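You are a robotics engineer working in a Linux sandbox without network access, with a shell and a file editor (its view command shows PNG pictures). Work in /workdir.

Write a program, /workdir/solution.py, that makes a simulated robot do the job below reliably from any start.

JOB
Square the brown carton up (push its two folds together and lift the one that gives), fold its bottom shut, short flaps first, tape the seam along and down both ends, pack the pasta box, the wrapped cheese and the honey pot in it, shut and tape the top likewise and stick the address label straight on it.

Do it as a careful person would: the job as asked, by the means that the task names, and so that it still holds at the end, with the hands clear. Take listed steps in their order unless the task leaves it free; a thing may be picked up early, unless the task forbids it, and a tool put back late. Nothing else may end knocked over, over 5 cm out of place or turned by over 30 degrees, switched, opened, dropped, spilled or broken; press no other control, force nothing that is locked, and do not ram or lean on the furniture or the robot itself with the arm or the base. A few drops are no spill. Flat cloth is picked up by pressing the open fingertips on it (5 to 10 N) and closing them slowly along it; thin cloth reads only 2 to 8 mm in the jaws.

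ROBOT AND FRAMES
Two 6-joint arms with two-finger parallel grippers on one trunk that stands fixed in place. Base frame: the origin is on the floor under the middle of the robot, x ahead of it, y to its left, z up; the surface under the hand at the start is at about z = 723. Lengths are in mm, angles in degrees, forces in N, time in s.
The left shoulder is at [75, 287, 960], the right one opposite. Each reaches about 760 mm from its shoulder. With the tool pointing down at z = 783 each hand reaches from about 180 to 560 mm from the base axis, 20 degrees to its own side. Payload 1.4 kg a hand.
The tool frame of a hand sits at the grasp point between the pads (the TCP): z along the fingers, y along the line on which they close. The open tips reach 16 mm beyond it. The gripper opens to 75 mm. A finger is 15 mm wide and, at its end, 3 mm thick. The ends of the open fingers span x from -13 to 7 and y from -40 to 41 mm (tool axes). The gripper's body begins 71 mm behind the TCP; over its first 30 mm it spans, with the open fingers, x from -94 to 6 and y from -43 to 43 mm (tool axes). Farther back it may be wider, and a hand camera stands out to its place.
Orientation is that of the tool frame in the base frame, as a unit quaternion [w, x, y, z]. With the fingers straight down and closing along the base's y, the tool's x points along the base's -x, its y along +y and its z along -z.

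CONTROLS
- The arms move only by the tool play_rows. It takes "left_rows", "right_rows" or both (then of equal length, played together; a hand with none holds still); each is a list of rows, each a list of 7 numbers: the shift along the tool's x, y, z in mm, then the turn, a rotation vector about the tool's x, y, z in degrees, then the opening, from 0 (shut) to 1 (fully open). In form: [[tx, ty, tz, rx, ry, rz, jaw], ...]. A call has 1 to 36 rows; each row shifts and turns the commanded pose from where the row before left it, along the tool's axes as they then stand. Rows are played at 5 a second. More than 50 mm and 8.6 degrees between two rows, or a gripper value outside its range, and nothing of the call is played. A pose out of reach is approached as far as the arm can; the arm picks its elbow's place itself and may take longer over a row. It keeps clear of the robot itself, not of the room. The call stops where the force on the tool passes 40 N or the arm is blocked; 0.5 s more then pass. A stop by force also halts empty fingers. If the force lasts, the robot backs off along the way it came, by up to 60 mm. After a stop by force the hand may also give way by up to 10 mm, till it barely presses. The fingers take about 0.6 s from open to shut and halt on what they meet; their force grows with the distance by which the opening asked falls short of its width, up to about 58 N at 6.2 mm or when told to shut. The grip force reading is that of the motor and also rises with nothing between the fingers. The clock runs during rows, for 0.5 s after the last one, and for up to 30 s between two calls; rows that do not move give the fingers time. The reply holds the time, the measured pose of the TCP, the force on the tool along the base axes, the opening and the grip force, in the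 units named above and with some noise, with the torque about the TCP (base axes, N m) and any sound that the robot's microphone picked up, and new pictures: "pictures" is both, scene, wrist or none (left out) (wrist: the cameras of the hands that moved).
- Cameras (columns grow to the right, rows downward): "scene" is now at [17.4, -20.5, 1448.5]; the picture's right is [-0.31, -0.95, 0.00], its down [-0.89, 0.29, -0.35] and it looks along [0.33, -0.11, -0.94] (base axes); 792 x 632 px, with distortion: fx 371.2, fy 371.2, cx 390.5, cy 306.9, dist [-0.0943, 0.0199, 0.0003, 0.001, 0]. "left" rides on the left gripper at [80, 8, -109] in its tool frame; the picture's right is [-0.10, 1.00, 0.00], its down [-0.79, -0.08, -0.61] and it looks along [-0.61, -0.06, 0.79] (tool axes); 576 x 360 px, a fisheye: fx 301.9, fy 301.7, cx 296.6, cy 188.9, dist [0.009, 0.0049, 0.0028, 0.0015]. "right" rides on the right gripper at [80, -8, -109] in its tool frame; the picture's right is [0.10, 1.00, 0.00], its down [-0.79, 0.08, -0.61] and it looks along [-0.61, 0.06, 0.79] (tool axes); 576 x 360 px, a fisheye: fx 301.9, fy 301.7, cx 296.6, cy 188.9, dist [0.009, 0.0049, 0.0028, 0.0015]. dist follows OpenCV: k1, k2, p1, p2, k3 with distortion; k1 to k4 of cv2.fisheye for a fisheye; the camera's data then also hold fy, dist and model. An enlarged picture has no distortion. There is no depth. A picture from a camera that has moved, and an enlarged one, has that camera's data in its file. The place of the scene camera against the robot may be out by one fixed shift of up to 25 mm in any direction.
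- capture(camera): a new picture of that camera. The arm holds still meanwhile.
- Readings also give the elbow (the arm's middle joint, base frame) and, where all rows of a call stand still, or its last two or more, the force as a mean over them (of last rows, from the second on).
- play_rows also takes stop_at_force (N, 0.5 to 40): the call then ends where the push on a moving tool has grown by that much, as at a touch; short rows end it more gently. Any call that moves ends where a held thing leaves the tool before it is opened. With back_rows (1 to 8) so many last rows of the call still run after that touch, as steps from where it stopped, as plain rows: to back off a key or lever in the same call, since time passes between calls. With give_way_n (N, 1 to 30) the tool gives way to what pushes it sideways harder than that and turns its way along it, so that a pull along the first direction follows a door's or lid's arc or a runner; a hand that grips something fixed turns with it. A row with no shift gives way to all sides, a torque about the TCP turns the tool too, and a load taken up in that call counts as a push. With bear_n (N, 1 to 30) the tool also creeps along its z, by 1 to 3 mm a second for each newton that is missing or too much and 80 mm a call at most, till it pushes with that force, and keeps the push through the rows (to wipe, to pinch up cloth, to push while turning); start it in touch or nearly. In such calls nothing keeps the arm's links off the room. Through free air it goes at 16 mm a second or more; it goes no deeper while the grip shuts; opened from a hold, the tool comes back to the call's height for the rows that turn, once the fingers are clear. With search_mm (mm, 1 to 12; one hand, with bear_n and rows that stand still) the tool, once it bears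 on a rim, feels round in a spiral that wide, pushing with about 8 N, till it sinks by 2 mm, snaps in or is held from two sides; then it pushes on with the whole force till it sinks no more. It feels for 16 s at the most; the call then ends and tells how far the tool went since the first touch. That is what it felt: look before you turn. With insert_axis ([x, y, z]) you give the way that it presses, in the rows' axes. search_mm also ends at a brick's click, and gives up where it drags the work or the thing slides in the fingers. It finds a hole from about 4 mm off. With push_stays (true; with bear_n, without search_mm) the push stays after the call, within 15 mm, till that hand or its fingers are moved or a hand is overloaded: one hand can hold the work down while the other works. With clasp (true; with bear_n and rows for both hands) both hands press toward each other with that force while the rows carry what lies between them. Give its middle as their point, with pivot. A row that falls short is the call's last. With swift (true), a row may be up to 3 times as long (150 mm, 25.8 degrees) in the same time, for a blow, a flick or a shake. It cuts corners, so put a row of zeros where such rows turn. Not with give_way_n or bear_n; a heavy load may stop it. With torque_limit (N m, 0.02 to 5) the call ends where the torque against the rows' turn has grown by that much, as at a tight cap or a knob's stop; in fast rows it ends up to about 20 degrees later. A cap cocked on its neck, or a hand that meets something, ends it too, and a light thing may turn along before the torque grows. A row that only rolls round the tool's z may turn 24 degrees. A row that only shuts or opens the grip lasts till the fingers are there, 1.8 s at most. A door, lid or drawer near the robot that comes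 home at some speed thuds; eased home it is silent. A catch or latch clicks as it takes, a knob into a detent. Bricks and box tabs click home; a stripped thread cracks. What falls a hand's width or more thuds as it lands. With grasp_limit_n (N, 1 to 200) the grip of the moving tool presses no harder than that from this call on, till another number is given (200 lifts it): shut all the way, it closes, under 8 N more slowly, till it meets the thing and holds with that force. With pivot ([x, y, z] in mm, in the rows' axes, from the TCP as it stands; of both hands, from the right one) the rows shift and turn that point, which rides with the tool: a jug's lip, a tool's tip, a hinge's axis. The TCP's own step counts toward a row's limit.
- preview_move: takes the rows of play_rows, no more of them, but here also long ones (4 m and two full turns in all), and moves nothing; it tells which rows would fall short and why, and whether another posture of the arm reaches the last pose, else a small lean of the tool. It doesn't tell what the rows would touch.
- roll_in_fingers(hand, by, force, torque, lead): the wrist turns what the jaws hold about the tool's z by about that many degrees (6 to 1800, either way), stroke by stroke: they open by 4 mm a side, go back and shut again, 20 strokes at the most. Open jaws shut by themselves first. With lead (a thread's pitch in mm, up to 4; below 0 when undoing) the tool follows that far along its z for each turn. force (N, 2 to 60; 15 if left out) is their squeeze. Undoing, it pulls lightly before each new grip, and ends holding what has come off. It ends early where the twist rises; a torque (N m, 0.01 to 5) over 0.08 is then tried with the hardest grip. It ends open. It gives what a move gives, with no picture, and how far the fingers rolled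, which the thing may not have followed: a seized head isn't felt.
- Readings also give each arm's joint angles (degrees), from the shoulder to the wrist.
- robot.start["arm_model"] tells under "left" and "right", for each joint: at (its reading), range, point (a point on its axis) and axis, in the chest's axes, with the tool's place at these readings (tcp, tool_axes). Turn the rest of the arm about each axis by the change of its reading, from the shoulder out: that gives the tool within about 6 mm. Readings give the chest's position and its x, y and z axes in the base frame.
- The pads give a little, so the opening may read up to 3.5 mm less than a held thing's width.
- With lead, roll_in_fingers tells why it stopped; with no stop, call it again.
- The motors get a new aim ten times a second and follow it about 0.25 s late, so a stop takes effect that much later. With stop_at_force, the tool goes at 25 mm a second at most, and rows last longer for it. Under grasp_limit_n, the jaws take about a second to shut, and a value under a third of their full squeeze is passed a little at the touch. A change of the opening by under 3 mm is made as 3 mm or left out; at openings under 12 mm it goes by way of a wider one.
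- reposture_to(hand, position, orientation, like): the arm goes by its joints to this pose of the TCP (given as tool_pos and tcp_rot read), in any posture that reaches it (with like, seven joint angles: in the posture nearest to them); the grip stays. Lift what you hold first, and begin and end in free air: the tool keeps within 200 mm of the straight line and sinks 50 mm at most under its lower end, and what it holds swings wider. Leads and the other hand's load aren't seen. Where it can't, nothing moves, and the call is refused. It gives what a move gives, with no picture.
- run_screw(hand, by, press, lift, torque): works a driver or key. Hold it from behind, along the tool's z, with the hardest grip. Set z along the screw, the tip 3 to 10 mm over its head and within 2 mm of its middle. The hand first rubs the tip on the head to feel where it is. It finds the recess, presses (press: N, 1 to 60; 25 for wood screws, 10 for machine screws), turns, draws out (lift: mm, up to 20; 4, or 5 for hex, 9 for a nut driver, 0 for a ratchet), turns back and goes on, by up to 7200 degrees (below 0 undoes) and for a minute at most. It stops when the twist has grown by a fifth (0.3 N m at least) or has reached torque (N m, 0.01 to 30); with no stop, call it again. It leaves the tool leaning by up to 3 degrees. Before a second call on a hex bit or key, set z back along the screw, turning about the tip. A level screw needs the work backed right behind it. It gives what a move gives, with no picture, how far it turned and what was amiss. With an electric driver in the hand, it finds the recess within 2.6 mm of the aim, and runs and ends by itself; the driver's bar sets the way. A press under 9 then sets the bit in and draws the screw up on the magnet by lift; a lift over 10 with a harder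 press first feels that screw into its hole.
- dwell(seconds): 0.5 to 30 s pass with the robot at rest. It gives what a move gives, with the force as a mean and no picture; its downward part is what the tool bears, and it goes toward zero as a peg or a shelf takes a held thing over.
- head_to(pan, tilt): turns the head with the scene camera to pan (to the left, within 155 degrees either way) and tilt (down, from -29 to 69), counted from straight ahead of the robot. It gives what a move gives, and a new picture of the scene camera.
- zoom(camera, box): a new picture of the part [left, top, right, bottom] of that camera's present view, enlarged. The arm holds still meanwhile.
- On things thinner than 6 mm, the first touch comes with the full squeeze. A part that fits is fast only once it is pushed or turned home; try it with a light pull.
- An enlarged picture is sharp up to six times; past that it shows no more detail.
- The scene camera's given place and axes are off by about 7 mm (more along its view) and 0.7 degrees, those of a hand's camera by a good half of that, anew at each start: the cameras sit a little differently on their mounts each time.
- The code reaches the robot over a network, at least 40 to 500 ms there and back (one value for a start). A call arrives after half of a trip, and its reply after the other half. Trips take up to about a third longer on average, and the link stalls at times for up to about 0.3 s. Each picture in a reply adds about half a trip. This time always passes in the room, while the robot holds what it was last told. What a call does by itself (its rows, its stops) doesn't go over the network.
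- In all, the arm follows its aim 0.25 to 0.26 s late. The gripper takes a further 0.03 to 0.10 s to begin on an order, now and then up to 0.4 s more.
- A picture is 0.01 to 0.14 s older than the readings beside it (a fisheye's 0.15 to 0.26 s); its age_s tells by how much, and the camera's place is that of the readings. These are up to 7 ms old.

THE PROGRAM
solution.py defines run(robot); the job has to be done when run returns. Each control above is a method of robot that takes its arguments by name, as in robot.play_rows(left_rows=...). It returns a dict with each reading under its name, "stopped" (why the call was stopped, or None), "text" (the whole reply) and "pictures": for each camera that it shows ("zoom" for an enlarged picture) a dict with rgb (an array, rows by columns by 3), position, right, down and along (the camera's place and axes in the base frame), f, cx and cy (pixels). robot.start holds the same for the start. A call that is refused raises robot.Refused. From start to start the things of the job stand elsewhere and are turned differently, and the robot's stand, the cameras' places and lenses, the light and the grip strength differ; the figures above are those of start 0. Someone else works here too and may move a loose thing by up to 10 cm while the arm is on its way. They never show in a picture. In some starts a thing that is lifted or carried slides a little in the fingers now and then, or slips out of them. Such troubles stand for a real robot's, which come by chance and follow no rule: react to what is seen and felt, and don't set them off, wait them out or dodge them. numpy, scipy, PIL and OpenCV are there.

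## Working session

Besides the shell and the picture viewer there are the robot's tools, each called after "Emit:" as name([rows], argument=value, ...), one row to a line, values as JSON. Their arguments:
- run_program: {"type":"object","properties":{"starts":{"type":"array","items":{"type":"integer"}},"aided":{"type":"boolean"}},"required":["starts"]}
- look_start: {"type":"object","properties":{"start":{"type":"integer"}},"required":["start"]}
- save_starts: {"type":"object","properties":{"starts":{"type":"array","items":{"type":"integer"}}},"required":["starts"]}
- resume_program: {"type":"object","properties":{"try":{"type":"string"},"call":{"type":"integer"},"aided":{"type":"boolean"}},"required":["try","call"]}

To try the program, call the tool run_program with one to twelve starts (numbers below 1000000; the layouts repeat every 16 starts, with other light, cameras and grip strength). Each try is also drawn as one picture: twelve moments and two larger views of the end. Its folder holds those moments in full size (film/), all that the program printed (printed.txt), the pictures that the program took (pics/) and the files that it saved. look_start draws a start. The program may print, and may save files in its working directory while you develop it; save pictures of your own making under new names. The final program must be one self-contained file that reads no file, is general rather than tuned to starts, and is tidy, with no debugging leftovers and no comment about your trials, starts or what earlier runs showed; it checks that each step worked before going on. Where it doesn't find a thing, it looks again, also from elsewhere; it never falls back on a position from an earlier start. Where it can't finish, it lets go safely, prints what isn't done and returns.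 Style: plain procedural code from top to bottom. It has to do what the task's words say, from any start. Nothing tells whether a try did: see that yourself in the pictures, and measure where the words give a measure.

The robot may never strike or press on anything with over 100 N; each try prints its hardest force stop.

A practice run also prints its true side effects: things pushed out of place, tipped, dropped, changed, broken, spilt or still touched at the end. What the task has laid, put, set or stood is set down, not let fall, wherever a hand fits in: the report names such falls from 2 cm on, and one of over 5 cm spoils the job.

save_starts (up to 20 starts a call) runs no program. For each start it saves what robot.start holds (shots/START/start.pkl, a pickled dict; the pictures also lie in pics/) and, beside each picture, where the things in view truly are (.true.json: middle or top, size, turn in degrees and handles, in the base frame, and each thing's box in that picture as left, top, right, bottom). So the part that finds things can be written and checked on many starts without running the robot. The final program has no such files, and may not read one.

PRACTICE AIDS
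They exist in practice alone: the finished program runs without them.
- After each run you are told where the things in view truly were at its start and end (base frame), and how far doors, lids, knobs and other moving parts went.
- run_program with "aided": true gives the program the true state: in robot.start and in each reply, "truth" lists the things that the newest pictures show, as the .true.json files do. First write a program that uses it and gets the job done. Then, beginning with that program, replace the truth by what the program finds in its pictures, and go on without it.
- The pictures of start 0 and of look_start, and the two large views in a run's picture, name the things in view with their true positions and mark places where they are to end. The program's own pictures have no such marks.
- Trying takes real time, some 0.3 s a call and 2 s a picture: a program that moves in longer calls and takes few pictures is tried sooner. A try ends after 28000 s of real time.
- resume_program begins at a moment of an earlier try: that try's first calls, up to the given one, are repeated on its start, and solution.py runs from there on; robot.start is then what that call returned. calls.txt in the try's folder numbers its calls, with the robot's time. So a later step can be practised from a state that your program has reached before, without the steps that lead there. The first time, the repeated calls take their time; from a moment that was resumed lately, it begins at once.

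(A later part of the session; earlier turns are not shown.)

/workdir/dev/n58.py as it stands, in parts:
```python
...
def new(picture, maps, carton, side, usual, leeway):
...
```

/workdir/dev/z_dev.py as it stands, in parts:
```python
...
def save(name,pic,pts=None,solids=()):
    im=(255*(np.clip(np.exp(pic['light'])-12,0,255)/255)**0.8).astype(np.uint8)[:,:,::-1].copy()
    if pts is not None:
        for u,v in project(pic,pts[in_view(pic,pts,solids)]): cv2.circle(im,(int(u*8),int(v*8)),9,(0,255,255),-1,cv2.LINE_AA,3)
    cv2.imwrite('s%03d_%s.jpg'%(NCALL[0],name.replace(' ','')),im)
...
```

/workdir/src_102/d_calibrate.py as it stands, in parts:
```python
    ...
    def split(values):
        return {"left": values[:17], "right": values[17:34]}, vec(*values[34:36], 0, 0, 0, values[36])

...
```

```bash
cd /workdir && cat src/g_square.py
```

```text
# ---------------------------------------------------------------- squaring the carton up

ANCHOR, HOOK = vec(7, 3, 16), vec(7, -JAW_SPAN / 2, 16)
# A stance is a hand's pitch, roll and spin; an offset is a place along the folds.
STANCES = {"left": [vec(pitch, roll, spin) for spin in (0, -25, 25) for roll in (25, 15) for pitch in (10, 0, 20, 30)],
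           "right": [vec(pitch, 15, 0) for pitch in (10, 0, 20, 30)]}
OFFSETS = (-10, -25, 10, -40, 25, 40)
CARRYING = {"yaw": -10, "left": vec(15, 22, 0), "right": vec(15, 15, 0)}


def hold_at(base, yaw, **more):
    """How the lying carton is held: the middle of the wall that it lies on, its heading, the hands' stances,
    and how far the right finger is above its usual height and down the wall from the fold."""
    return {**CARRYING, "base": base, "yaw": yaw, "up": 0, "deep": 0, **more}


def lying_tube(hold, angle):
    """The carton on its side, opened by an angle."""
    axes = turn(Z * hold["yaw"]) @ ON_SIDE
    return carton_at(hold["base"] - axes[:, 0] * WIDTH / 2 * cos(angle), axes, shear=angle - 90)


def base_of(tube):
    return vec(*wall(tube, RIGHT)[0][:2], MAT_Z)


def anchor_way(hold, squeeze=0, out=0, up=0):
    """The shut left fingers at the carton's left fold, planted on the mat unless they are up."""
    left = turn(Z * hold["yaw"]) @ Y
    push = -squeeze * left if up else -0.72 * squeeze * left - (5 + 0.3 * squeeze) * Z
    return way(hold["base"] + left * (126 + out) + Z * up, pointing("left", *hold["left"], hold["yaw"]), 0, ANCHOR, push)


def hook_way(hold, angle, squeeze=0, out=0, up=0):
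    """The open right fingers astride the right fold, squeezing it toward the left one."""
    left = turn(Z * hold["yaw"]) @ Y
    tip = hold["base"] - 122 * left + 3.4 * Z + (160 - hold["deep"]) * (Z * sin(angle) - left * cos(angle))
    return way(tip - left * out + Z * (up + hold["up"]), pointing("right", *hold["right"], hold["yaw"]), JAW_SPAN, HOOK,
               squeeze * unit(hold["base"] + 122 * left - tip))


def flat_hold(flat, offset, **stances):
    return hold_at(flat["place"] + flat["axes"] @ vec(offset, 80, 0), flat["yaw"], **stances)


def raised(hold, angle):
    """The right hand pitches ahead as it goes up."""
    return {**hold, "right": hold["right"] + X * angle / 10}


def fold_stance(hand, flat, offset):
    """The best stance for a hand at its fold of the flat carton, and how well that suits it."""
    def ways(hold):
        if hand == "left":
            return [anchor_way(hold, 20, out=4), anchor_way(hold, up=45)]
        return [hook_way(hold, 2, 20, out=8, up=-4), hook_way(hold, 27), hook_way(raised(hold, 80), 80)]
    return choose(STANCES[hand], lambda stance: ease(hand, ways(flat_hold(flat, offset, **{hand: stance})), surroundings()))


def shove_flat(flat, hand):
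    """Pushes the flat carton by a flap's edge, away from what stands too close on a hand's side."""
    offset, _ = choose((-70, 70, -90, 90, -115, 115), lambda offset: fold_stance(hand, flat, offset)[1])
    hold = flat_hold(flat, offset, **{hand: fold_stance(hand, flat, offset)[0]})
    start = anchor_way(hold, out=3, up=3) if hand == "left" else hook_way(hold, 2, out=5, up=-5)
    inward = -SIDE[hand] * Y
    travel(hand, shifted(start, 60 * Z))
    move({hand: [shifted(start, 8 * Z)]}, mm=12)
    settle(hand)
    move({hand: [start, shifted(start, 50 * inward), shifted(start, 44 * inward + 10 * Z), shifted(start, 44 * inward + 90 * Z)]}, mm=9)
    park(hand)


def fold_hold(flat, first=0):
    """A hold at the folds that suits both hands, and the hand that has too little room there, if any."""
    offset, _ = choose(np.roll(OFFSETS, -first), lambda offset: min(fold_stance(hand, flat, offset)[1] for hand in SIDE), 6)
    plans = {hand: fold_stance(hand, flat, offset) for hand in SIDE}
    tight = min(SIDE, key=lambda hand: plans[hand][1])
    #D print('  folds', offset, {h: (p[0], round(p[1])) for h, p in plans.items()})
    return flat_hold(flat, offset, left=plans["left"][0], right=plans["right"][0]), tight if plans[tight][1] < 3 else None


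def reach_folds(first):
    """Brings the fingers over the two folds of the flat carton."""
    for _ in range(6):
        flat = WORLD["flat"] = look_at_flat(WORLD["flat"])
        hold, tight = fold_hold(flat, first)
        if tight:
            park()
            shove_flat(flat, tight)
            continue
        travel("left", anchor_way(hold, out=3, up=45), rest=0)
        travel("right", hook_way(hold, 2, out=8, up=40))
        if norm(look_at_flat(flat)["place"] - flat["place"]) < 5:
            return hold
    raise Trouble("the fingers find no room at the carton's folds")


def squeeze_folds(hold, angle, newtons, mm=8):
    """Pushes the folds together with the right one lifted to an angle; gives the span between the fingers."""
    move({"left": [anchor_way(hold, newtons)], "right": [hook_way(hold, angle, newtons)]}, mm=mm, rest=0.4)
    #D tell('sq', hold['up'], angle, newtons, off('left'), off('right'), norm(where("left", ANCHOR) - where("right", HOOK)), force('right'))
    return norm(where("left", ANCHOR) - where("right", HOOK))


def crack_open(hold):
    """Pushes the folds together and lifts the right one; tells whether the carton "opens", "holds" or the finger "slips"."""
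    move({"left": [anchor_way(hold, out=3, up=7)]}, mm=10, rest=0.6)
    settle("left")
    move({"left": [anchor_way(hold, out=2)] * 2, "right": [hook_way(hold, 2, out=8, up=up) for up in (10, 0)]}, mm=12, rest=0.6)
    settle("right", within=0.8)
    span, outcome = squeeze_folds(hold, 2, 7, 5), "slips"
    if span > 389 and span - squeeze_folds(hold, 2, 29) < 22:
        squeeze_folds(hold, 10, 29, 5)
        closer = span - squeeze_folds(hold, 27, 12)
        if 6 < closer < 28:
            return "opens"
        outcome = "holds" if -5 < closer <= 6 else "slips"
        squeeze_folds(hold, 8, 5)
    move({"left": [anchor_way(hold, out=3, up=up) for up in (3, 45)], "right": [hook_way(hold, 2, out=8, up=up) for up in (15, 50)]}, mm=12)
    return outcome


def raise_fold(hold, angle):
    """Lifts the right fold on from an angle till the carton is nearly square; gives the hold."""
    steps = [(now, np.interp(now, (27, 80), (12, 9))) for now in np.linspace(angle, 80, 7)]
    WORLD["carton"] = lying_tube(hold, 60)
    move({"left": [anchor_way(hold, newtons) for _, newtons in steps],
          "right": [hook_way(raised(hold, now), now, newtons) for now, newtons in steps]}, mm=10, rest=0.4)
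    #D tell('open', off('left'), off('right'), force('right'))
    return raised(hold, 80)


def open_flat():
    """Opens the flat carton between the hands; gives their hold.

    It opens best when pushed at its upper layer, so the right finger goes as high as it can without slipping over.
    """
    WORLD["carton"], up = None, -1.0
    for attempt in range(12):
        hold = {**reach_folds(attempt // 3), "up": up}
        outcome = crack_open(hold)
        if outcome == "opens":
            return raise_fold(hold, 32)
        up = wrapped(up + (1.1 if outcome == "holds" else -1.5) + 2, 9) - 2
    raise Trouble("the carton does not open")


def tube_station():
    """Where the carton has room to be leant over and stood up."""
    def room(hold):
        points = np.vstack([carton_edges(lying_tube(hold, angle), [(side, end) for side in range(4) for end in (-1, 1)])[0] for angle in (80, 136)])
        return gap_to_solids(np.column_stack([points, np.zeros(len(points))]), surroundings())
    return choose([hold_at(vec(x, y, MAT_Z), CARRYING["yaw"]) for y in range(0, -101, -10) for x in (465, 450)], room, 12)[0]


def carry_tube(hold):
    """Slides the carton, squeezed between the hands, to its station, sideways first; gives the hold as the fingers find it there."""
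    station = {**tube_station(), "up": hold["up"], "deep": hold["deep"]}
    steps = [{key: hold[key] + (station[key] - hold[key]) * t for key in hold} for t in np.linspace(0, 1, 5)]
    for step, t in zip(steps, (0, 0.4, 0.8, 1, 1)):
        step["base"][1] = hold["base"][1] + (station["base"][1] - hold["base"][1]) * t
    move({"left": [anchor_way(step, 9, up=10) for step in steps], "right": [hook_way(step, 80, 9) for step in steps]}, mm=9, deg=3, rest=0.6)
    anchor, hook = where("left", ANCHOR), where("right", HOOK)
    yaw = heading(anchor - hook) - 90
    #D tell('carried', station['base'], off('left'), off('right'), force('right'), yaw, norm((anchor - hook)[:2]))
    return {**station, "yaw": yaw, "base": vec(*anchor[:2], MAT_Z) - turn(Z * yaw) @ Y * 124}


def lean_tube(hold, angle):
    """Leans the carton's walls past upright for a while, so that they spring back to square."""
    left = turn(Z * hold["yaw"]) @ Y

    def pressed(now):
        return {**hook_way(hold, now), "push": 12 * (left * cos(now) - Z * sin(now)) + 5 * (left * sin(now) + Z * cos(now))}

    move({"left": [anchor_way(hold, out=12, up=14)], "right": [pressed(82)]}, mm=8)
    move({"left": [aim("left", -110 * aim("left")["axes"][:, 2])]})
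    WORLD["carton"] = lying_tube(hold, 85)
    park("left")
    #D tell('alone', off('right'), force('right'))
    move({"right": [pressed(now) for now in np.linspace(82, angle, 7)]}, mm=10)
    wait(14)
    #D tell('leant', angle, off('right'), force('right'))
    move({"right": [hook_way(hold, now, up=5) for now in np.linspace(angle, 85, 7)]}, mm=12)
    move({"right": [aim("right", 60 * Z)]})
    return look_at_carton(lying_tube(hold, 90), shear=8, flaps=3, or_else=[lying_tube(hold, now) for now in (50, 62, 74)])


def take_tube(tube):
    """Takes the open carton between the hands again."""
    hold, angle = hold_at(base_of(tube), yaw_of(tube), deep=15), 90 + tube["shear"]
    travel("left", anchor_way(hold, out=14, up=45), rest=0)
    travel("right", hook_way(hold, angle, out=14, up=50))
    move({"left": [anchor_way(hold, out=14, up=10), anchor_way(hold, 9, up=10)],
          "right": [hook_way(hold, angle, out=14, up=3), hook_way(hold, min(angle, 80), 9)]}, mm=9)
    return hold


def reopen(angle):
    """Opens the carton again when it has sunk back to an angle; gives the hold."""
    hold = {**fold_hold(WORLD["flat"])[0], "up": -9}
    travel("left", anchor_way(hold, out=12, up=45), rest=0)
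    travel("right", hook_way(hold, angle, out=14, up=60))
    move({"left": [anchor_way(hold, out=12, up=5), anchor_way(hold, out=6)], "right": [hook_way(hold, angle, out=14, up=up) for up in (10, 0)]}, mm=9)
    if squeeze_folds(hold, angle, 12) < norm(anchor_way(hold)["place"] - hook_way(hold, angle)["place"]) - 24:
        raise Trouble("a finger has slipped over its fold")
    return raise_fold({**hold, "up": -5}, angle + 4)


def take_and_open():
    """Takes the carton between the hands and opens it, however flat it lies; gives the hold."""
    tube = WORLD["carton"]
    if tube and tube["shear"] > -25:
        return take_tube(tube)
    if tube:
        axes = turn(Z * yaw_of(tube))
        WORLD["flat"] = {"place": base_of(tube) - 80 * axes[:, 1], "axes": axes, "yaw": yaw_of(tube)}
    return reopen(90 + tube["shear"]) if tube and tube["shear"] > -83 else open_flat()


def square_up():
    angle = 132
    for _ in range(4):
        shear = lean_tube(carry_tube(take_and_open()), angle)["shear"]
        if shear > -4:
            return
        angle = min(angle - 1.2 * shear, 152)
    if shear < -8:
        raise Trouble("the carton does not stay square")
```

```bash
cd /workdir && sed -n '/MARK turn_over/,$p' runs/107_start53/log.txt | head -16 | cut -c1-230; echo; sed -n '/MARK tape_top/,$p' runs/107_start56/log.txt | head -14| cut -c1-230; echo;  sed -n '/MARK fold_top/,$p' runs/107_start57/log.txt | grep -v "roll #\|wall #" | head -24| cut -c1-200; grep -c "force on the tool" runs/10[124]_start*/log.txt | grep -v ":0"
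```

```text
MARK turn_over 353 t 764 21:10
  still 0.79 104 [0.1 0.3 0. ]
  spread #359 [-2. -4. -1.] [-8.  5. -1.] | [402.  33. 776.] yaw 14 wall 90 B 97 99 91 91 T 1 -2 -51 -49
  carton #364 [403.  29. 776.] yaw 13 sh 1 [ -2.  -0. -28. -31.] 0.86 0.86 c1.00 | [403.  33. 776.] yaw 14 wall 90 B 96 99 91 91 T 1 -1 -29 -28
  saw pasta b 1 [389. 383.] -60 err [ 3. -2.] 0 0.76 0.94 112
  grasp pasta box -59.9 12 0 27.7
  saw pasta b 0 [388. 381.] -60 err [ 2. -4.] -0 0.87 0.54 86
     shift [-0.2 -2.   0. ]
  TEXT 371 stopped in row 7 (left hand): the force on the tool passed its limit at 40 N (the readings are from after the stop); the commanded pose is now the measured one
RETRY pack 371 stopped in row 7 (left hand): the force on the tool passed its limit at 40 N (the readings are from after the 
  fail #372 | [403.  33. 776.] yaw 14 wall 90 B 96 99 91 91 T 1 -1 -29 -28
Trouble while pack: stopped in row 7 (left hand): the force on the tool passed its limit at 40 N (the readings are from after the stop); the commanded pose is now the measured one.
  carton #379 [403.  29. 776.] yaw 13 sh 1 [ -2.  -0. -28. -31.] 0.86 0.86 c1.00 | [403.  33. 776.] yaw 14 wall 90 B 96 99 91 91 T 1 -1 -29 -28
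  saw pasta b 1 [448. 398.] -59 err [ 2. -3.] -1 0.76 0.93 113
  grasp pasta box -58.9 12 0 22.1
  saw pasta b 0 [448. 396.] -59 err [ 2. -5.] -1 0.90 0.54 86

MARK tape_top 589 t 1207 21:21
  saw label 1 [641. 344.] -1 err [11. -6.] -1 0.57 0.82 105
  label (68, 0) 0.55 0.81 102 [0.1 0.  0. ]
  TEXT 597 stopped in row 9 (left hand): the force on the tool passed its limit at 40 N (the readings are from after the stop); the commanded pose is now the measured one
RETRY stick_label 597 stopped in row 9 (left hand): the force on the tool passed its limit at 40 N (the readings are from after the 
  fail #598 | [504.  58. 776.] yaw 14 wall 91 B 90 90 90 90 T 98 90 90 90
Trouble while stick_label: stopped in row 9 (left hand): the force on the tool passed its limit at 40 N (the readings are from after the stop); the commanded pose is now the measured one.
  carton #605 [512.  53. 776.] yaw 14 sh 1 [92. 92. 90. 90.] 0.73 0.73 c1.00 | [504.  58. 776.] yaw 14 wall 91 B 90 90 90 90 T 98 90 90 90
  saw label 1 [642. 344.] -1 err [11. -6.] -1 0.57 0.82 105
  label (68, 0) 0.56 0.82 102 [0.1 0.  0. ]
  shut #612 (('true', ([199., 250.,  26.]), 76, 0), [795.0, 809.0]) gap 0.4 69.8 [ 3. -1.  7.] [ 2. -2.  2.] [-0.  1.  0.]
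  track 0.68 76 [ 0.4 -0.1  0. ] 0.1 | [513.  53. 776.] 14 [504.  58. 776.] yaw 14
  lay #620 (('true', ([ 2., 41., 60.]), -89, 2), [827.0, 844.0]) gap 0.4 69.8 [0. 1. 1.] [ 2. -2.  2.] [1. 1. 0.]
  stance (20, 50, -90) 7.5

MARK fold_top 496 t 1144 21:17
  saw tape gu 1 [ 432. -254.] 1 err [-5. -5.] 0 0.87 0.97 118
  saw tape gu 0 [ 429. -256.] 1 err [-8. -7.] 0 0.75 0.69 79
     shift [-3.2 -2.5  0. ]
  inhand 2.3 0.31 21.9 ('true', ([ 28. ,   4.6, -19.4]), ([-81. ,  19.1,  46.5]))
  inhand 2.0 0.26 21.9 ('true', ([ 30.5,   5.2, -18.5]), ([-80.8,  18. ,  46.9]))
  carton #511 [418.  26. 776.] yaw 16 sh 1 [88. 97. 55. 51.] 0.72 0.72 c1.00 | [423.  28. 776.] yaw 16 wall 90 B 90 90 90 90 T 98 88 52 53
  hold #515 [-3.  2. -8.] [-1.  0. 21.] 53.7 | [423.  28. 776.] yaw 16 wall 90 B 90 90 90 90 T 98 90 90 90
  track 0.73 88 [ 0.4 -1.4  0. ] -0.2 | [419.  24. 776.] 15 [423.  28. 776.] yaw 16
  inhand 2.5 0.52 21.9 ('true', ([ 34.2,   3.2, -14.6]), ([-81.6,  16.4,  46. ]))
  edge #536 14 read [111.   8.  18.] true [112.   4.  11.] rip 21 1 | [423.  28. 776.] yaw 16 90 B 90 90 90 90 T 98 90 90 90
  TEXT 547 stopped in row 11 (left hand): the force on the tool passed its limit at 40 N (the readings are from after the stop); the commanded pose is now the measured one
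RETRY tape_seam 547 stopped in row 11 (left hand): the force on the tool passed its limit at 40 N (the readings are from after the
  fail #548 | [444.  34. 776.] yaw 15 wall 90 B 90 90 90 90 T 98 90 90 90
Trouble while tape_top: stopped in row 11 (left hand): the force on the tool passed its limit at 40 N (the readings are from after the stop); the commanded pose is now the measured one.
  TEXT 553 heard: snap
  down [-14.  -4.   3.] [-3. -0.  1.]
  carton #566 [440.  30. 776.] yaw 15 sh 0 [92. 92. 90. 90.] 0.75 0.75 c1.00 | [444.  34. 776.] yaw 15 wall 90 B 90 90 90 90 T 98 90 90 90
  tape 46 44 41 42 -1 -2 -1 -2 -1 -1 -1 -0 -1 -1 -0 -0 0 20 21 22 22 17 13 27
  saw tape gu 1 [ 424. -257.] 1 err [-5. -4.] 0 0.88 0.97 118
  saw tape gu 0 [ 420. -259.] 1 err [-9. -6.] 0 0.76 0.69 80
     shift [-3.8 -1.5  0. ]
  inhand 2.3 0.29 21.9 ('true', ([ 29.2,   5.4, -20.1]), ([-81.1,  16.6,  46.5]))
  inhand 2.0 0.26 21.9 ('true', ([ 30.9,   3.5, -19. ]), ([-81. ,  17.6,  46.7]))
runs/101_start2/log.txt:3
runs/102_start0/log.txt:3
runs/102_start13/log.txt:12
runs/102_start17/log.txt:6
runs/104_start45/log.txt:3
```

```bash
cd /workdir && cat src/n_label.py; sed -n '/MARK fold_top/,$p' runs/107_start57/log.txt | grep  "TEXT\|RETRY\|down" | cut -c1-200 | awk 'NR<8 || NR>38'
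```

```text
# ---------------------------------------------------------------- the label

LABEL_ASIDE, LABEL_GRIP = 38, -41


def label_way(place, axes, pitch, swing, jaw=0):
    """The left fingertips at a place, nearly level and one above the other, for a label that has these axes."""
    return way(place, axes @ pointing("left", pitch, 0, -90, swing), jaw)


def laying_ways(carton, pitch, swing):
    """The label's free end comes down first, and the rest is laid toward the robot."""
    return [label_way(on_top(carton, LABEL_GRIP + ahead, LABEL_ASIDE, up), carton["axes"], pitch, swing)
            for ahead, up in ((24, 95), (21, 58), (10, 36), (3, 19), (0, 6))]


def take_label():
    """Pinches the end of the label that juts from the feeder and peels it off; gives the hand's pitch and swing."""
    def pinch(label, pitch, swing):
        return label_way(label["place"] + label["axes"] @ vec(LABEL_GRIP, 0, 74), label["axes"], pitch, swing, 30)

    def worth(choice):
        solids = surroundings(but="label") + carton_solids() + obstacles()[:1]
        return min(ease("left", [drawn_back(pinch(label, *choice), *back) for back in ((0, 0), (50, 0), (50, 70))], solids),
                   ease("left", laying_ways(WORLD["carton"], *choice)))

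    for _ in range(4):
        label = find_thing("label")
        choice = choose([(pitch, swing) for swing in (0, -6, 6, -12, 12, -18, 18, -24, 24) for pitch in (68, 62)], worth, 8)[0]
        travel("left", drawn_back(pinch(label, *choice), 50), rest=1)
        now = locate_again(close_picture("label", label), "label", label, 15)
        #D print('  label', choice, '%.2f %.2f' % (now['share'], now['colour']), now['count'], now['place'] - label['place'])
        if now["count"] < 20 or now["share"] > 0.4 and norm(now["place"] - label["place"]) < 6:
            settle("left", within=1.5)
            move({"left": [pinch(label, *choice)]}, mm=8, rest=1)
            move({"left": [aim("left", jaw=0)]}, grasp_limit_n=20, rest=1)
            #D lab('shut')
            move({"left": [aim("left", up * Z - back * label["axes"][:, 0]) for back, up in ((3, 15), (10, 35), (25, 60), (45, 95))]}, mm=6)
            balls = np.array([(x, 30, z, 24) for x in (-20, 20) for z in (50, 90)], float)
            ARM["left"]["load"] = {"name": "label", "weight": 0, "middle": TIP, "balls": balls, "stance": choice}
            return choice
    raise Trouble("the label is not caught")


def lay_label(choice):
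    travel("left", laying_ways(WORLD["carton"], *choice)[0])
    path = laying_ways(track_carton(WORLD["carton"]), *choice)
    move({"left": path[:1]}, rest=0.6)
    settle("left", within=1.5)
    move({"left": path[1:]}, mm=5, rest=0.4)
    ARM["left"]["load"]["balls"] = np.zeros((0, 4))
    #D lab('lay')


def smooth_label():
    """Presses the label's far end down, draws the left finger out from under its near end, and strokes it flat."""
    carton, left_arm = WORLD["carton"], body_balls("left", read_joints("left"), 0)

    def finger(stance, along, aside=0, up=0, newtons=7):
        axes = pointing("right", *stance, yaw_of(carton))
        return way(on_top(carton, along, LABEL_ASIDE + aside, up), axes, 0, TIP + vec(8, 3, 0) * np.tanh(-4 * axes[2]), -newtons * Z * (up == 0))

    def worth(stance):
        strokes = [finger(stance, along, aside, up) for along in (-52, 52) for aside in (-25, 25) for up in (0, 40)]
        pressing = [body_balls("right", joints_at("right", finger(stance, along)), 0) for along in (46, 24)]
        return min(ease("right", strokes), ease("right", strokes, surroundings()) + 5, gap_to_balls(np.vstack(pressing), left_arm) / 5)

    stance, value = choose([(pitch, roll, spin) for spin in (-90, -80) for roll in (50, 43) for pitch in (20, 16, 24, 12)], worth, 6)
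    #D print('  stance', stance, value)
    travel("right", finger(stance, 46, 0, 40))
    settle("right", within=2)
    move({"right": [finger(stance, 46, 0, 3), finger(stance, 46), finger(stance, 26)]}, mm=5, rest=0.4)
    #D lab('press')
    move({"left": [aim("left", jaw=10)]}, rest=0.8)
    ARM["left"]["load"] = None
    WORLD["placed"].append("label")
    move({"left": [aim("left", -45 * carton["axes"][:, 0])]}, mm=5)
    move({"left": [drawn_back(aim("left"), 40, 40)]})
    park("left")
    move({"right": [finger(stance, -54), finger(stance, -54, 0, 20)]}, mm=6)
    for aside, start, end in ((25, 50, -54), (-25, 50, -54), (0, 10, 54)):
        move({"right": [finger(stance, start, aside, 20), finger(stance, start, aside, 3)]}, mm=14)
        move({"right": [finger(stance, start, aside), finger(stance, end, aside), finger(stance, end, aside, 20)]}, mm=7)
    move({"right": [aim("right", 50 * Z)]})


def label_askew():
    """By how many degrees the label on the carton is askew; nothing if none is seen there."""
    carton = look_at_carton(flaps=0)
    spot = on_top(carton, 0, LABEL_ASIDE)
    label = locate(scene_picture(spot, 170), "stuck label", spot, 44, yaw_of(carton) + np.arange(-20, 21, 4), 4, spot[2])
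    #D print('  stuck', (label['place'] - spot) @ carton['axes'], label['yaw'] - yaw_of(carton), '%.2f %.2f' % (label['share'], label['colour'])); lab('done'); shot('end', spot, 190)
    return abs(label["yaw"] - yaw_of(carton)) if label["colour"] > 0.4 and label["share"] > 0.4 else None


def stick_label():
    for _ in range(4):
        askew = label_askew() if "label" in WORLD["placed"] else None
        if askew is not None:
            if askew > 5:
                print(f"The label is on, but askew by {askew:.0f} degrees.")
            return
        lay_label(ARM["left"]["load"]["stance"] if ARM["left"]["load"] else take_label())
        smooth_label()
    raise Trouble("the label is not on the carton")
  TEXT 547 stopped in row 11 (left hand): the force on the tool passed its limit at 40 N (the readings are from after the stop); the commanded pose is now the measured one
RETRY tape_seam 547 stopped in row 11 (left hand): the force on the tool passed its limit at 40 N (the readings are from after the
  TEXT 553 heard: snap
  down [-14.  -4.   3.] [-3. -0.  1.]
  TEXT 618 right hand out of reach, approached as far as the arm can: row 8 (row 8: joint 3 at its end (1 is at the shoulder); short by 4.0 mm and 1.0 degrees)
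  TEXT 619 right hand out of reach, approached as far as the arm can: row 1 (row 1: joint 3 at its end (1 is at the shoulder); short by 4.0 mm and 1.0 degrees)
  TEXT 620 right hand out of reach, approached as far as the arm can: row 1 (row 1: joint 3 at its end (1 is at the shoulder); short by 6.0 mm and 2.0 degrees)
  TEXT 700 left hand out of reach, approached as far as the arm can: row 1 (row 1: the arm would meet the other arm; short by 17.0 mm and 8.0 degrees)
  TEXT 701 left hand out of reach, approached as far as the arm can: row 1 (row 1: the arm would meet the other arm; short by 18.0 mm and 8.0 degrees)
  TEXT 702 left hand out of reach, approached as far as the arm can: row 1 (row 1: the arm would meet the other arm; short by 21.0 mm and 8.0 degrees)
RETRY stick_label 702 a pose was out of reach
```

```bash
cd /workdir && sed -n '/MARK fold_top/,$p' runs/107_start57/log.txt | grep -v "TEXT 6[2-9]" | sed -n '14,20p;34,90p' | cut -c1-170; grep -h "  shut #" runs/10[247]_start*/log.txt | sed 's/.*gap//' | cut -c1-30 | tr '\n' ';'
```

```text
  wall #532 11 -13.5 18 read [115.   4. -20.] true [135.  -2. -24.] rip 19 1 | [423.  28. 776.] yaw 16 90 B 90 90 90 90 T 98 90 90 90
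  wall #534 11 -4.0 18 read [116.   3. -13.] true [134.  -2. -19.] rip 20 1 | [423.  28. 776.] yaw 16 90 B 90 90 90 90 T 98 90 90 90
  edge #536 14 read [111.   8.  18.] true [112.   4.  11.] rip 21 1 | [423.  28. 776.] yaw 16 90 B 90 90 90 90 T 98 90 90 90
  roll #539 78 18 read [93.  7. 13.] true [98.  6. 10.] rip 22 1 | [423.  28. 776.] yaw 16 90 B 90 90 90 90 T 98 90 90 90
  roll #541 55 18 read [68.  3. 13.] true [71.  2. 10.] rip 23 1 | [423.  28. 776.] yaw 16 90 B 90 90 90 90 T 98 90 90 90
  roll #545 30 18 read [41.  1. 13.] true [47. -0. 10.] rip 24 1 | [423.  28. 776.] yaw 16 90 B 90 90 90 90 T 98 90 90 90
  TEXT 547 stopped in row 11 (left hand): the force on the tool passed its limit at 40 N (the readings are from after the stop); the commanded pose is now the measured on
  inhand 2.8 0.46 21.9 ('true', ([ 32.5,   5.5, -17.5]), ([-81.5,  15. ,  46.7]))
  roll #590 45 44.0 read [45. -1.  4.] true [50. -3. 10.] rip 26 2 | [444.  34. 776.] yaw 15 90 B 90 90 90 90 T 98 90 90 90
  roll #592 10 44.0 read [ 8. -1.  4.] true [13. -2. 10.] rip 27 2 | [444.  34. 776.] yaw 15 90 B 90 90 90 90 T 98 90 90 90
  roll #594 -25 44.0 read [-28.  -0.   3.] true [-24.  -1.  10.] rip 28 2 | [444.  34. 776.] yaw 15 90 B 90 90 90 90 T 98 90 90 90
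  roll #596 -60 52.0 read [-65.  -1.   3.] true [-60.  -2.  10.] rip 29 2 | [444.  34. 776.] yaw 15 90 B 90 90 90 90 T 98 90 90 90
  roll #598 -74 55 read [-80.   1.   2.] true [-74.  -1.  10.] rip 29 2 | [444.  34. 776.] yaw 15 90 B 90 90 90 90 T 98 90 90 90
  roll #600 -88 55 read [-92.  -1.   2.] true [-88.  -0.   9.] rip 30 2 | [444.  34. 776.] yaw 15 90 B 90 90 90 90 T 98 90 90 90
  hold top (10, 15, -45) 27.8 [-7.  4. -5.] [-2.  5. 25.]
  inhand 2.5 0.53 21.9 ('true', ([ 33.3,   4.8, -18.9]), ([-81.1,  20. ,  46.2]))
  track 0.67 114 [-0.1  0.   0. ] -0.1 | [440.  30. 776.] 15 [444.  34. 776.] yaw 15
  roll #607 -94 55 read [-97.  -2.   2.] true [-92.  -2.  11.] rip 30 2 | [444.  34. 776.] yaw 15 90 B 90 90 90 90 T 98 90 90 90
  roll #609 -100 55 read [-103.   -2.    2.] true [-98.  -1.  11.] rip 30 2 | [444.  34. 776.] yaw 15 90 B 90 90 90 90 T 98 90 90 90
  roll #611 -106 55 read [-110.    0.    2.] true [-104.   -0.   10.] rip 31 2 | [444.  34. 776.] yaw 15 90 B 90 90 90 90 T 98 90 90 90
  corner #613 -113 read [-117.    2.    5.] true [-113.    2.   10.] rip 31 2 | [444.  34. 776.] yaw 15 90 B 90 90 90 90 T 98 90 90 90
  corner #615 -118 read [-122.    1.    4.] true [-119.    2.   10.] rip 31 2 | [444.  34. 776.] yaw 15 90 B 90 90 90 90 T 98 90 90 90
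  corner #617 -123 read [-141.   -4.  -17.] true [-143.   -2.  -15.] rip 31 2 | [444.  34. 776.] yaw 15 90 B 90 90 90 90 T 98 90 90 90
  TEXT 618 right hand out of reach, approached as far as the arm can: row 8 (row 8: joint 3 at its end (1 is at the shoulder); short by 4.0 mm and 1.0 degrees)
  TEXT 619 right hand out of reach, approached as far as the arm can: row 1 (row 1: joint 3 at its end (1 is at the shoulder); short by 4.0 mm and 1.0 degrees)
  wall #627 -20 read [-128.    4.  -17.] true [-138.    8.  -20.] rip 32 2 | [444.  34. 776.] yaw 15 90 B 90 90 90 90 T 98 90 90 90
  wall #630 -32 read [-128.    5.  -24.] true [-137.   11.  -27.] rip 33 2 | [444.  34. 776.] yaw 15 90 B 90 90 90 90 T 98 90 90 90
  wall #635 -44 read [-129.    8.  -27.] true [-137.   13.  -30.] rip 33 2 | [444.  34. 776.] yaw 15 90 B 90 90 90 90 T 98 90 90 90
  wall #640 -56 read [-128.    9.  -39.] true [-137.   16.  -42.] rip 33 2 | [444.  34. 776.] yaw 15 90 B 90 90 90 90 T 98 90 90 90
  cut #644 44 read [-126.   17.  -43.] true [-137.   21.  -46.] rip 34 2 | [444.  34. 776.] yaw 15 90 B 90 90 90 90 T 98 90 90 90
  cut #646 38 read [-125.   22.  -43.] true [-140.   22.  -46.] rip 34 3 | [444.  34. 776.] yaw 15 90 B 90 90 90 90 T 98 90 90 90
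  down [ 8. 21. -6.] [-9. -3. 28.]
  carton #660 [440.  30. 776.] yaw 15 sh 0 [92. 92. 90. 90.] 0.79 0.79 c1.00 | [444.  34. 776.] yaw 15 wall 90 B 90 90 90 90 T 98 90 90 90
  tape 46 45 41 43 41 42 41 41 41 41 44 45 20 18 18 18 19 19 21 22 22 17 13 30
MARK tape_top 662 t 1444 21:26
  saw label 1 [644. 385.] -4 err [-3. -4.] -0 0.54 0.81 105
  label (68, 0) 0.52 0.80 101 [-0.1 -0.1  0. ]
  shut #670 (('true', ([289., 291.,  26.]), 71, 0), [795.0, 808.0]) gap 0.3 54.9 [ 3. -1.  9.] [-1.  0. -0.] [ 2. -1.  1.]
  track 0.72 77 [-0.1 -0.2  0. ] 0.1 | [440.  30. 776.] 15 [444.  34. 776.] yaw 15
  lay #678 (('true', ([-2., 40., 62.]), -89, 3), [827.0, 847.0]) gap 0.3 54.9 [-0.  1.  3.] [-1.  0.  0.] [ 0. -1. -0.]
  stance (20, 50, -90) 7.5
  press #683 (('true', ([-3., 41., 62.]), -89, 5), [827.0, 846.0]) gap 0.3 0.0 [-0.  0.  3.] [ 1.  3. -5.] [4. 2. 7.]
  TEXT 700 left hand out of reach, approached as far as the arm can: row 1 (row 1: the arm would meet the other arm; short by 17.0 mm and 8.0 degrees)
  TEXT 701 left hand out of reach, approached as far as the arm can: row 1 (row 1: the arm would meet the other arm; short by 18.0 mm and 8.0 degrees)
  TEXT 702 left hand out of reach, approached as far as the arm can: row 1 (row 1: the arm would meet the other arm; short by 21.0 mm and 8.0 degrees)
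RETRY stick_label 702 a pose was out of reach
  fail #703 | [444.  34. 776.] yaw 15 wall 90 B 90 90 90 90 T 98 90 90 90
Trouble while stick_label: a pose was out of reach.
  carton #712 [440.  30. 776.] yaw 15 sh 0 [92. 92. 90. 90.] 0.72 0.72 c1.00 | [444.  34. 776.] yaw 15 wall 90 B 90 90 90 90 T 98 90 90 90
  carton #713 [440.  30. 776.] yaw 15 sh 0 [92. 92. 90. 90.] 0.73 0.73 c1.00 | [444.  34. 776.] yaw 15 wall 90 B 90 90 90 90 T 98 90 90 90
  stuck [-4.1  2.2  0. ] 1.0 0.81 1.00
  done #715 (('true', ([-4., 41., 52.]), -89, 0), [827.0, 828.0]) gap 25.2 0.0 [ 0.  2. -1.] [ 1.  0. -2.] [ 0.  0. -2.]
MARK stick_label 718 t 1550 21:28
END
 0.3 54.9 [3. 2. 8.] [ 2. -2. ; 0.3 54.7 [ 4. -1.  8.] [-3. -; 0.3 54.7 [ 4. -2.  9.] [ 2.  ; 0.3 54.8 [ 3.  1. 10.] [ 3. -; 0.6 54.9 [ 2. -2.  7.] [ 3.  ; 0.6 54.7 [2. 3. 9.] [-1. -3. ; 0.7 54.9 [2. 0. 6.] [0. 2. 6.; 0.2 54.7 [ 4. -1.  7.] [ 1.  ; 0.3 69.7 [ 3.  2. 10.] [ 0.  ; 0.2 54.8 [ 3. -1. 10.] [6. 0.; 0.1 54.8 [2. 4. 8.] [ 3. -4. ; 0.1 54.8 [ 4. -3.  7.] [ 2. -; 0.3 54.9 [ 3. -1.  9.] [ 1. -; 0.4 54.7 [ 1. -1.  5.] [-1. -; 0.7 54.7 [ 2. -2.  7.] [-1.  ; 0.4 54.7 [3. 1. 9.] [2. 3. 3.; 0.3 54.7 [ 4. -1.  8.] [-93. ; 0.1 54.8 [ 4. -1.  7.] [ 2. -; 0.3 54.9 [ 3. -2. 10.] [ 2.  ; 0.3 54.9 [ 3.  0. 10.] [ 1. -; 0.2 54.8 [1. 2. 6.] [1. 1. 3.; 0.7 54.8 [1. 1. 6.] [ 1.  3. ; 0.2 54.7 [ 1. -1.  5.] [-2.  ; 0.3 54.8 [ 3. -3.  9.] [ 4.  ; 0.4 69.8 [ 3. -1.  7.] [ 2. -; 0.3 54.9 [ 3. -1.  9.] [-1.  ; 0.3 54.8 [1. 3. 9.] [-3. -1. ; 0.2 54.7 [ 5.  2. 10.] [ 4. -; 0.2 54.7 [ 4.  0. 10.] [-0. -;
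```

```bash
cd /workdir && ls runs/107_start53/s36[5-9]* runs/107_start53/s37[0-5]* runs/107_start56/s59[5-9]* runs/107_start57/s54[5-9]* runs/107_start57/s*tape.jpg; python3 - <<'E'
from PIL import Image
import glob
f=[glob.glob(p)[0] for p in ('runs/107_start53/s36*pastabox.jpg','runs/107_start53/s37*fail.jpg','runs/107_start56/s59*fail.jpg','runs/107_start57/s54*fail.jpg')]
im=Image.new('RGB',(1400,1120))
for i,x in enumerate(f): im.paste(Image.open(x).resize((700,560)),(700*(i%2),560*(i//2)))
im.save('pics/m.png')
E
```

```text
runs/107_start53/s368_pastabox.jpg
runs/107_start53/s373_fail.jpg
runs/107_start56/s599_fail.jpg
runs/107_start57/s277_tape.jpg
runs/107_start57/s549_fail.jpg
runs/107_start57/s567_tape.jpg
runs/107_start57/s661_tape.jpg
```

View /workdir/pics/m.png

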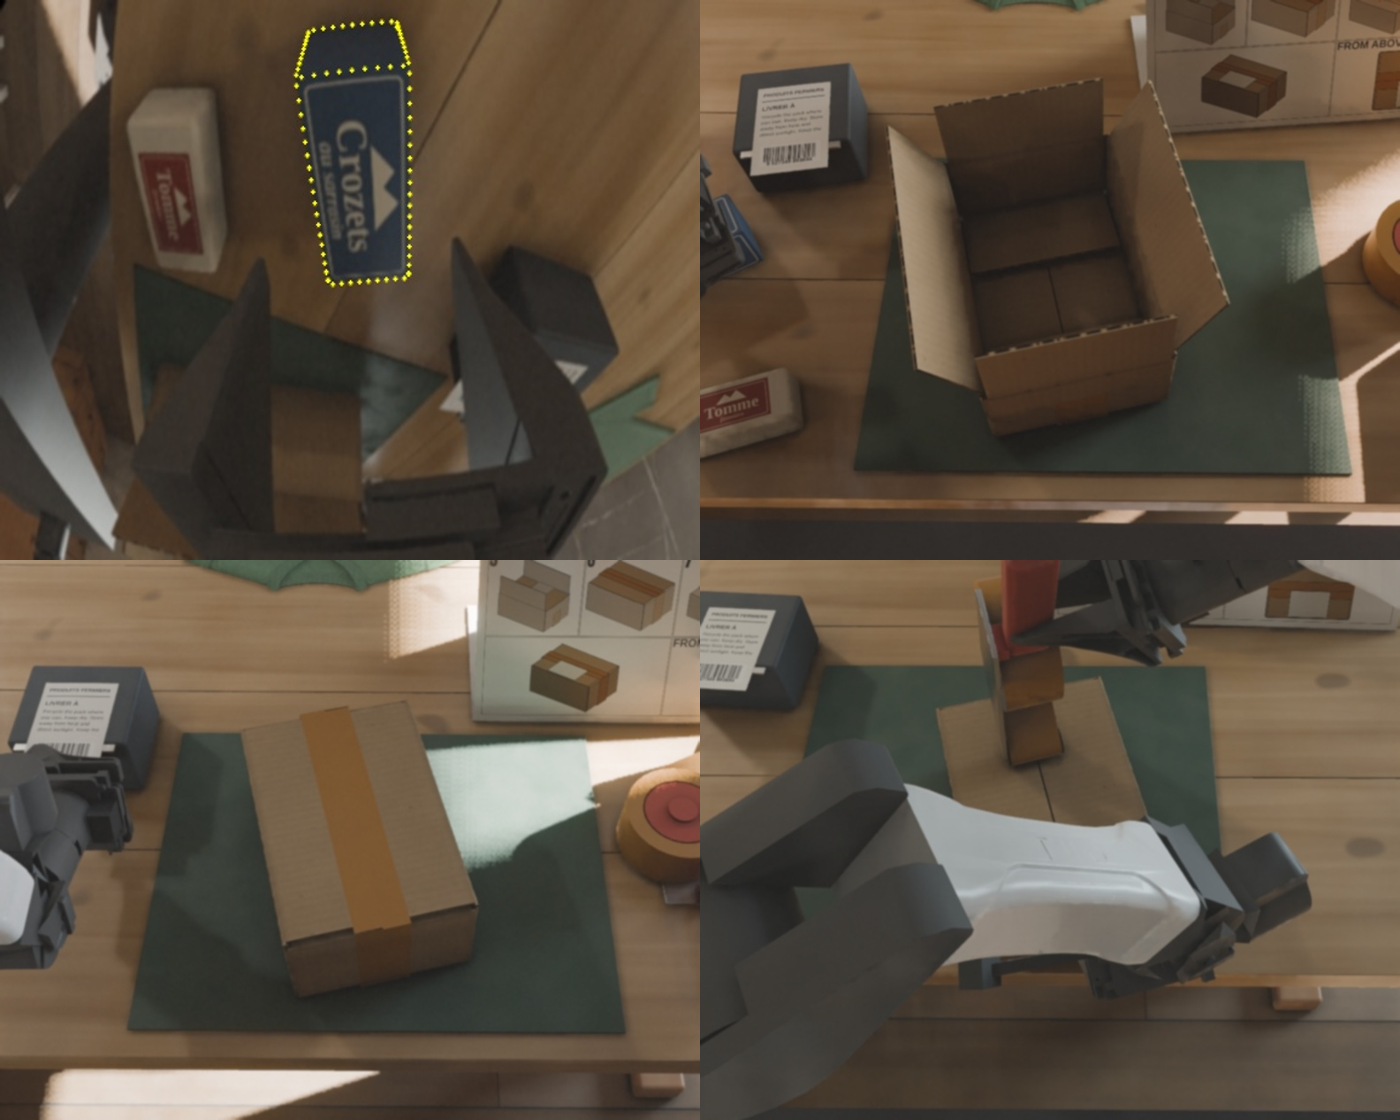

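```bash
cd /workdir && grep -h "RETRY.*force on" runs/10[124]_start*/log.txt | cut -c1-70; grep "  tape " runs/107_start51/log.txt | head -4; grep "  tape " runs/107_start5[04]/log.txt runs/107_start61/log.txt | cut -d: -f2; sed -n '/MARK fold_top/,$p' runs/107_start51/log.txt | grep "corner\|wall #\|cut #\|carton #" | sed -n '7,22p' | cut -c1-150; python3 - <<'E'
from PIL import Image
import glob
f=sorted(glob.glob('runs/107_start51/s*_tape.jpg'),key=lambda s:int(s.split('/s')[-1].split('_')[0]))[1:3]+['runs/107_start57/s661_tape.jpg',sorted(glob.glob('runs/107_start61/s*_tape.jpg'))[-1]]
im=Image.new('RGB',(1400,1120))
for i,x in enumerate(f): im.paste(Image.open(x).resize((700,560)),(700*(i%2),560*(i//2)))
im.save('pics/m.png')
E
```

```text
RETRY square_up 85 stopped in row 13 (right hand): the force on the to
RETRY pack 349 stopped in row 7 (left hand): the force on the tool pas
RETRY pack 367 stopped in row 7 (left hand): the force on the tool pas
RETRY pack 383 stopped in row 7 (left hand): the force on the tool pas
RETRY pack 399 stopped in row 7 (left hand): the force on the tool pas
RETRY square_up 84 stopped in row 8 (left hand): the force on the tool
RETRY square_up 198 stopped in row 6 (left hand): the force on the too
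RETRY square_up 89 stopped in row 19 (right hand): the force on the to
  tape 36 37 37 37 38 37 39 38 39 37 36 37 30 22 21 24 24 25 21 -2 -1 1 0 0
  tape 36 36 35 37 37 37 33 34 36 37 37 35 10 2 -1 -0 -2 -3 -4 -3 -3 -1 0 6
  tape 36 36 36 36 37 37 33 34 35 37 37 36 11 2 -2 -1 -3 -3 -4 -2 -3 -1 2 6
  tape 35 35 36 35 36 36 33 35 35 36 36 37 10 1 -1 -1 -1 -4 -5 -2 -2 -0 2 5
  tape 68 68 67 68 69 70 70 69 69 67 68 67 25 22 22 23 22 24 23 -2 -2 -1 -1 -1
  tape 64 69 70 70 70 69 69 70 69 69 69 68 16 15 13 12 12 10 10 10 6 3 0 3
  tape 52 52 52 52 52 52 53 53 53 51 51 52 17 15 17 20 21 23 20 -1 -1 -1 -1 -3
  tape 28 28 64 53 53 53 53 52 53 52 52 53 12 11 8 7 6 5 5 3 1 5 4 6
  tape 25 28 29 30 29 29 30 30 32 30 30 29 26 21 21 18 20 19 18 -1 -3 -2 -2 -3
  tape 23 52 52 49 46 45 43 40 40 36 37 34 10 8 7 4 2 -0 2 4 5 4 8 6
  corner #584 -105 read [-114.    1.    7.] true [-110.    5.   11.] rip 27 1 | [509.  61. 776.] yaw 17 92 B 90 90 90 90 T 99 90 90 90
  corner #586 -110 read [-119.    2.    7.] true [-116.    6.    9.] rip 27 1 | [509.  61. 776.] yaw 17 92 B 90 90 90 90 T 99 90 90 90
  corner #588 -115 read [-124.    2.    7.] true [-122.    5.    8.] rip 27 1 | [509.  61. 776.] yaw 17 92 B 90 90 90 90 T 99 90 90 90
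  corner #590 -120 read [-151.   -5.  -21.] true [-148.   -1.  -21.] rip 27 1 | [509.  61. 776.] yaw 17 92 B 90 90 90 90 T 99 90 90 90
  wall #593 -20 read [-129.  -10.  -12.] true [-135.   -2.  -17.] rip 28 1 | [509.  61. 776.] yaw 17 92 B 90 90 90 90 T 99 90 90 90
  wall #595 -32 read [-128.   -9.  -24.] true [-136.   -0.  -30.] rip 29 1 | [509.  61. 776.] yaw 17 92 B 90 90 90 90 T 99 90 90 90
  wall #597 -44 read [-129.   -9.  -35.] true [-137.    0.  -42.] rip 29 1 | [509.  61. 776.] yaw 17 92 B 90 90 90 90 T 99 90 90 90
  wall #599 -56 read [-129.   -8.  -42.] true [-136.    1.  -48.] rip 30 1 | [509.  61. 776.] yaw 17 92 B 90 90 90 90 T 99 90 90 90
  cut #601 44 read [-120.   -2.  -40.] true [-136.    5.  -50.] rip 30 1 | [509.  61. 776.] yaw 17 92 B 90 90 90 90 T 99 90 90 90
  cut #603 38 read [-120.   -0.  -43.] true [-138.    6.  -51.] rip 30 2 | [509.  61. 776.] yaw 17 92 B 90 90 90 90 T 99 90 90 90
  carton #617 [510.  56. 776.] yaw 16 sh 2 [92. 92. 90. 90.] 0.75 0.75 c1.00 | [509.  61. 776.] yaw 17 wall 92 B 90 90 90 90 T 99 90 90 90
  carton #634 [510.  56. 776.] yaw 16 sh 2 [92. 92. 90. 90.] 0.74 0.74 c1.00 | [509.  61. 776.] yaw 17 wall 92 B 90 90 90 90 T 99 90 90 90
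  corner #664 -113 read [-118.    0.    6.] true [-114.    2.   10.] rip 34 2 | [509.  61. 776.] yaw 17 92 B 90 90 90 90 T 99 90 90 90
  corner #666 -118 read [-123.    1.    6.] true [-118.    3.    9.] rip 34 2 | [509.  61. 776.] yaw 17 92 B 90 90 90 90 T 99 90 90 90
  corner #668 -123 read [-137.    2.   -3.] true [-142.   -0.  -14.] rip 34 2 | [509.  61. 776.] yaw 17 92 B 90 90 90 90 T 99 90 90 90
  corner #670 -128 read [-149.   -5.  -16.] true [-149.   -2.  -17.] rip 34 2 | [509.  61. 776.] yaw 17 92 B 90 90 90 90 T 99 90 90 90
```

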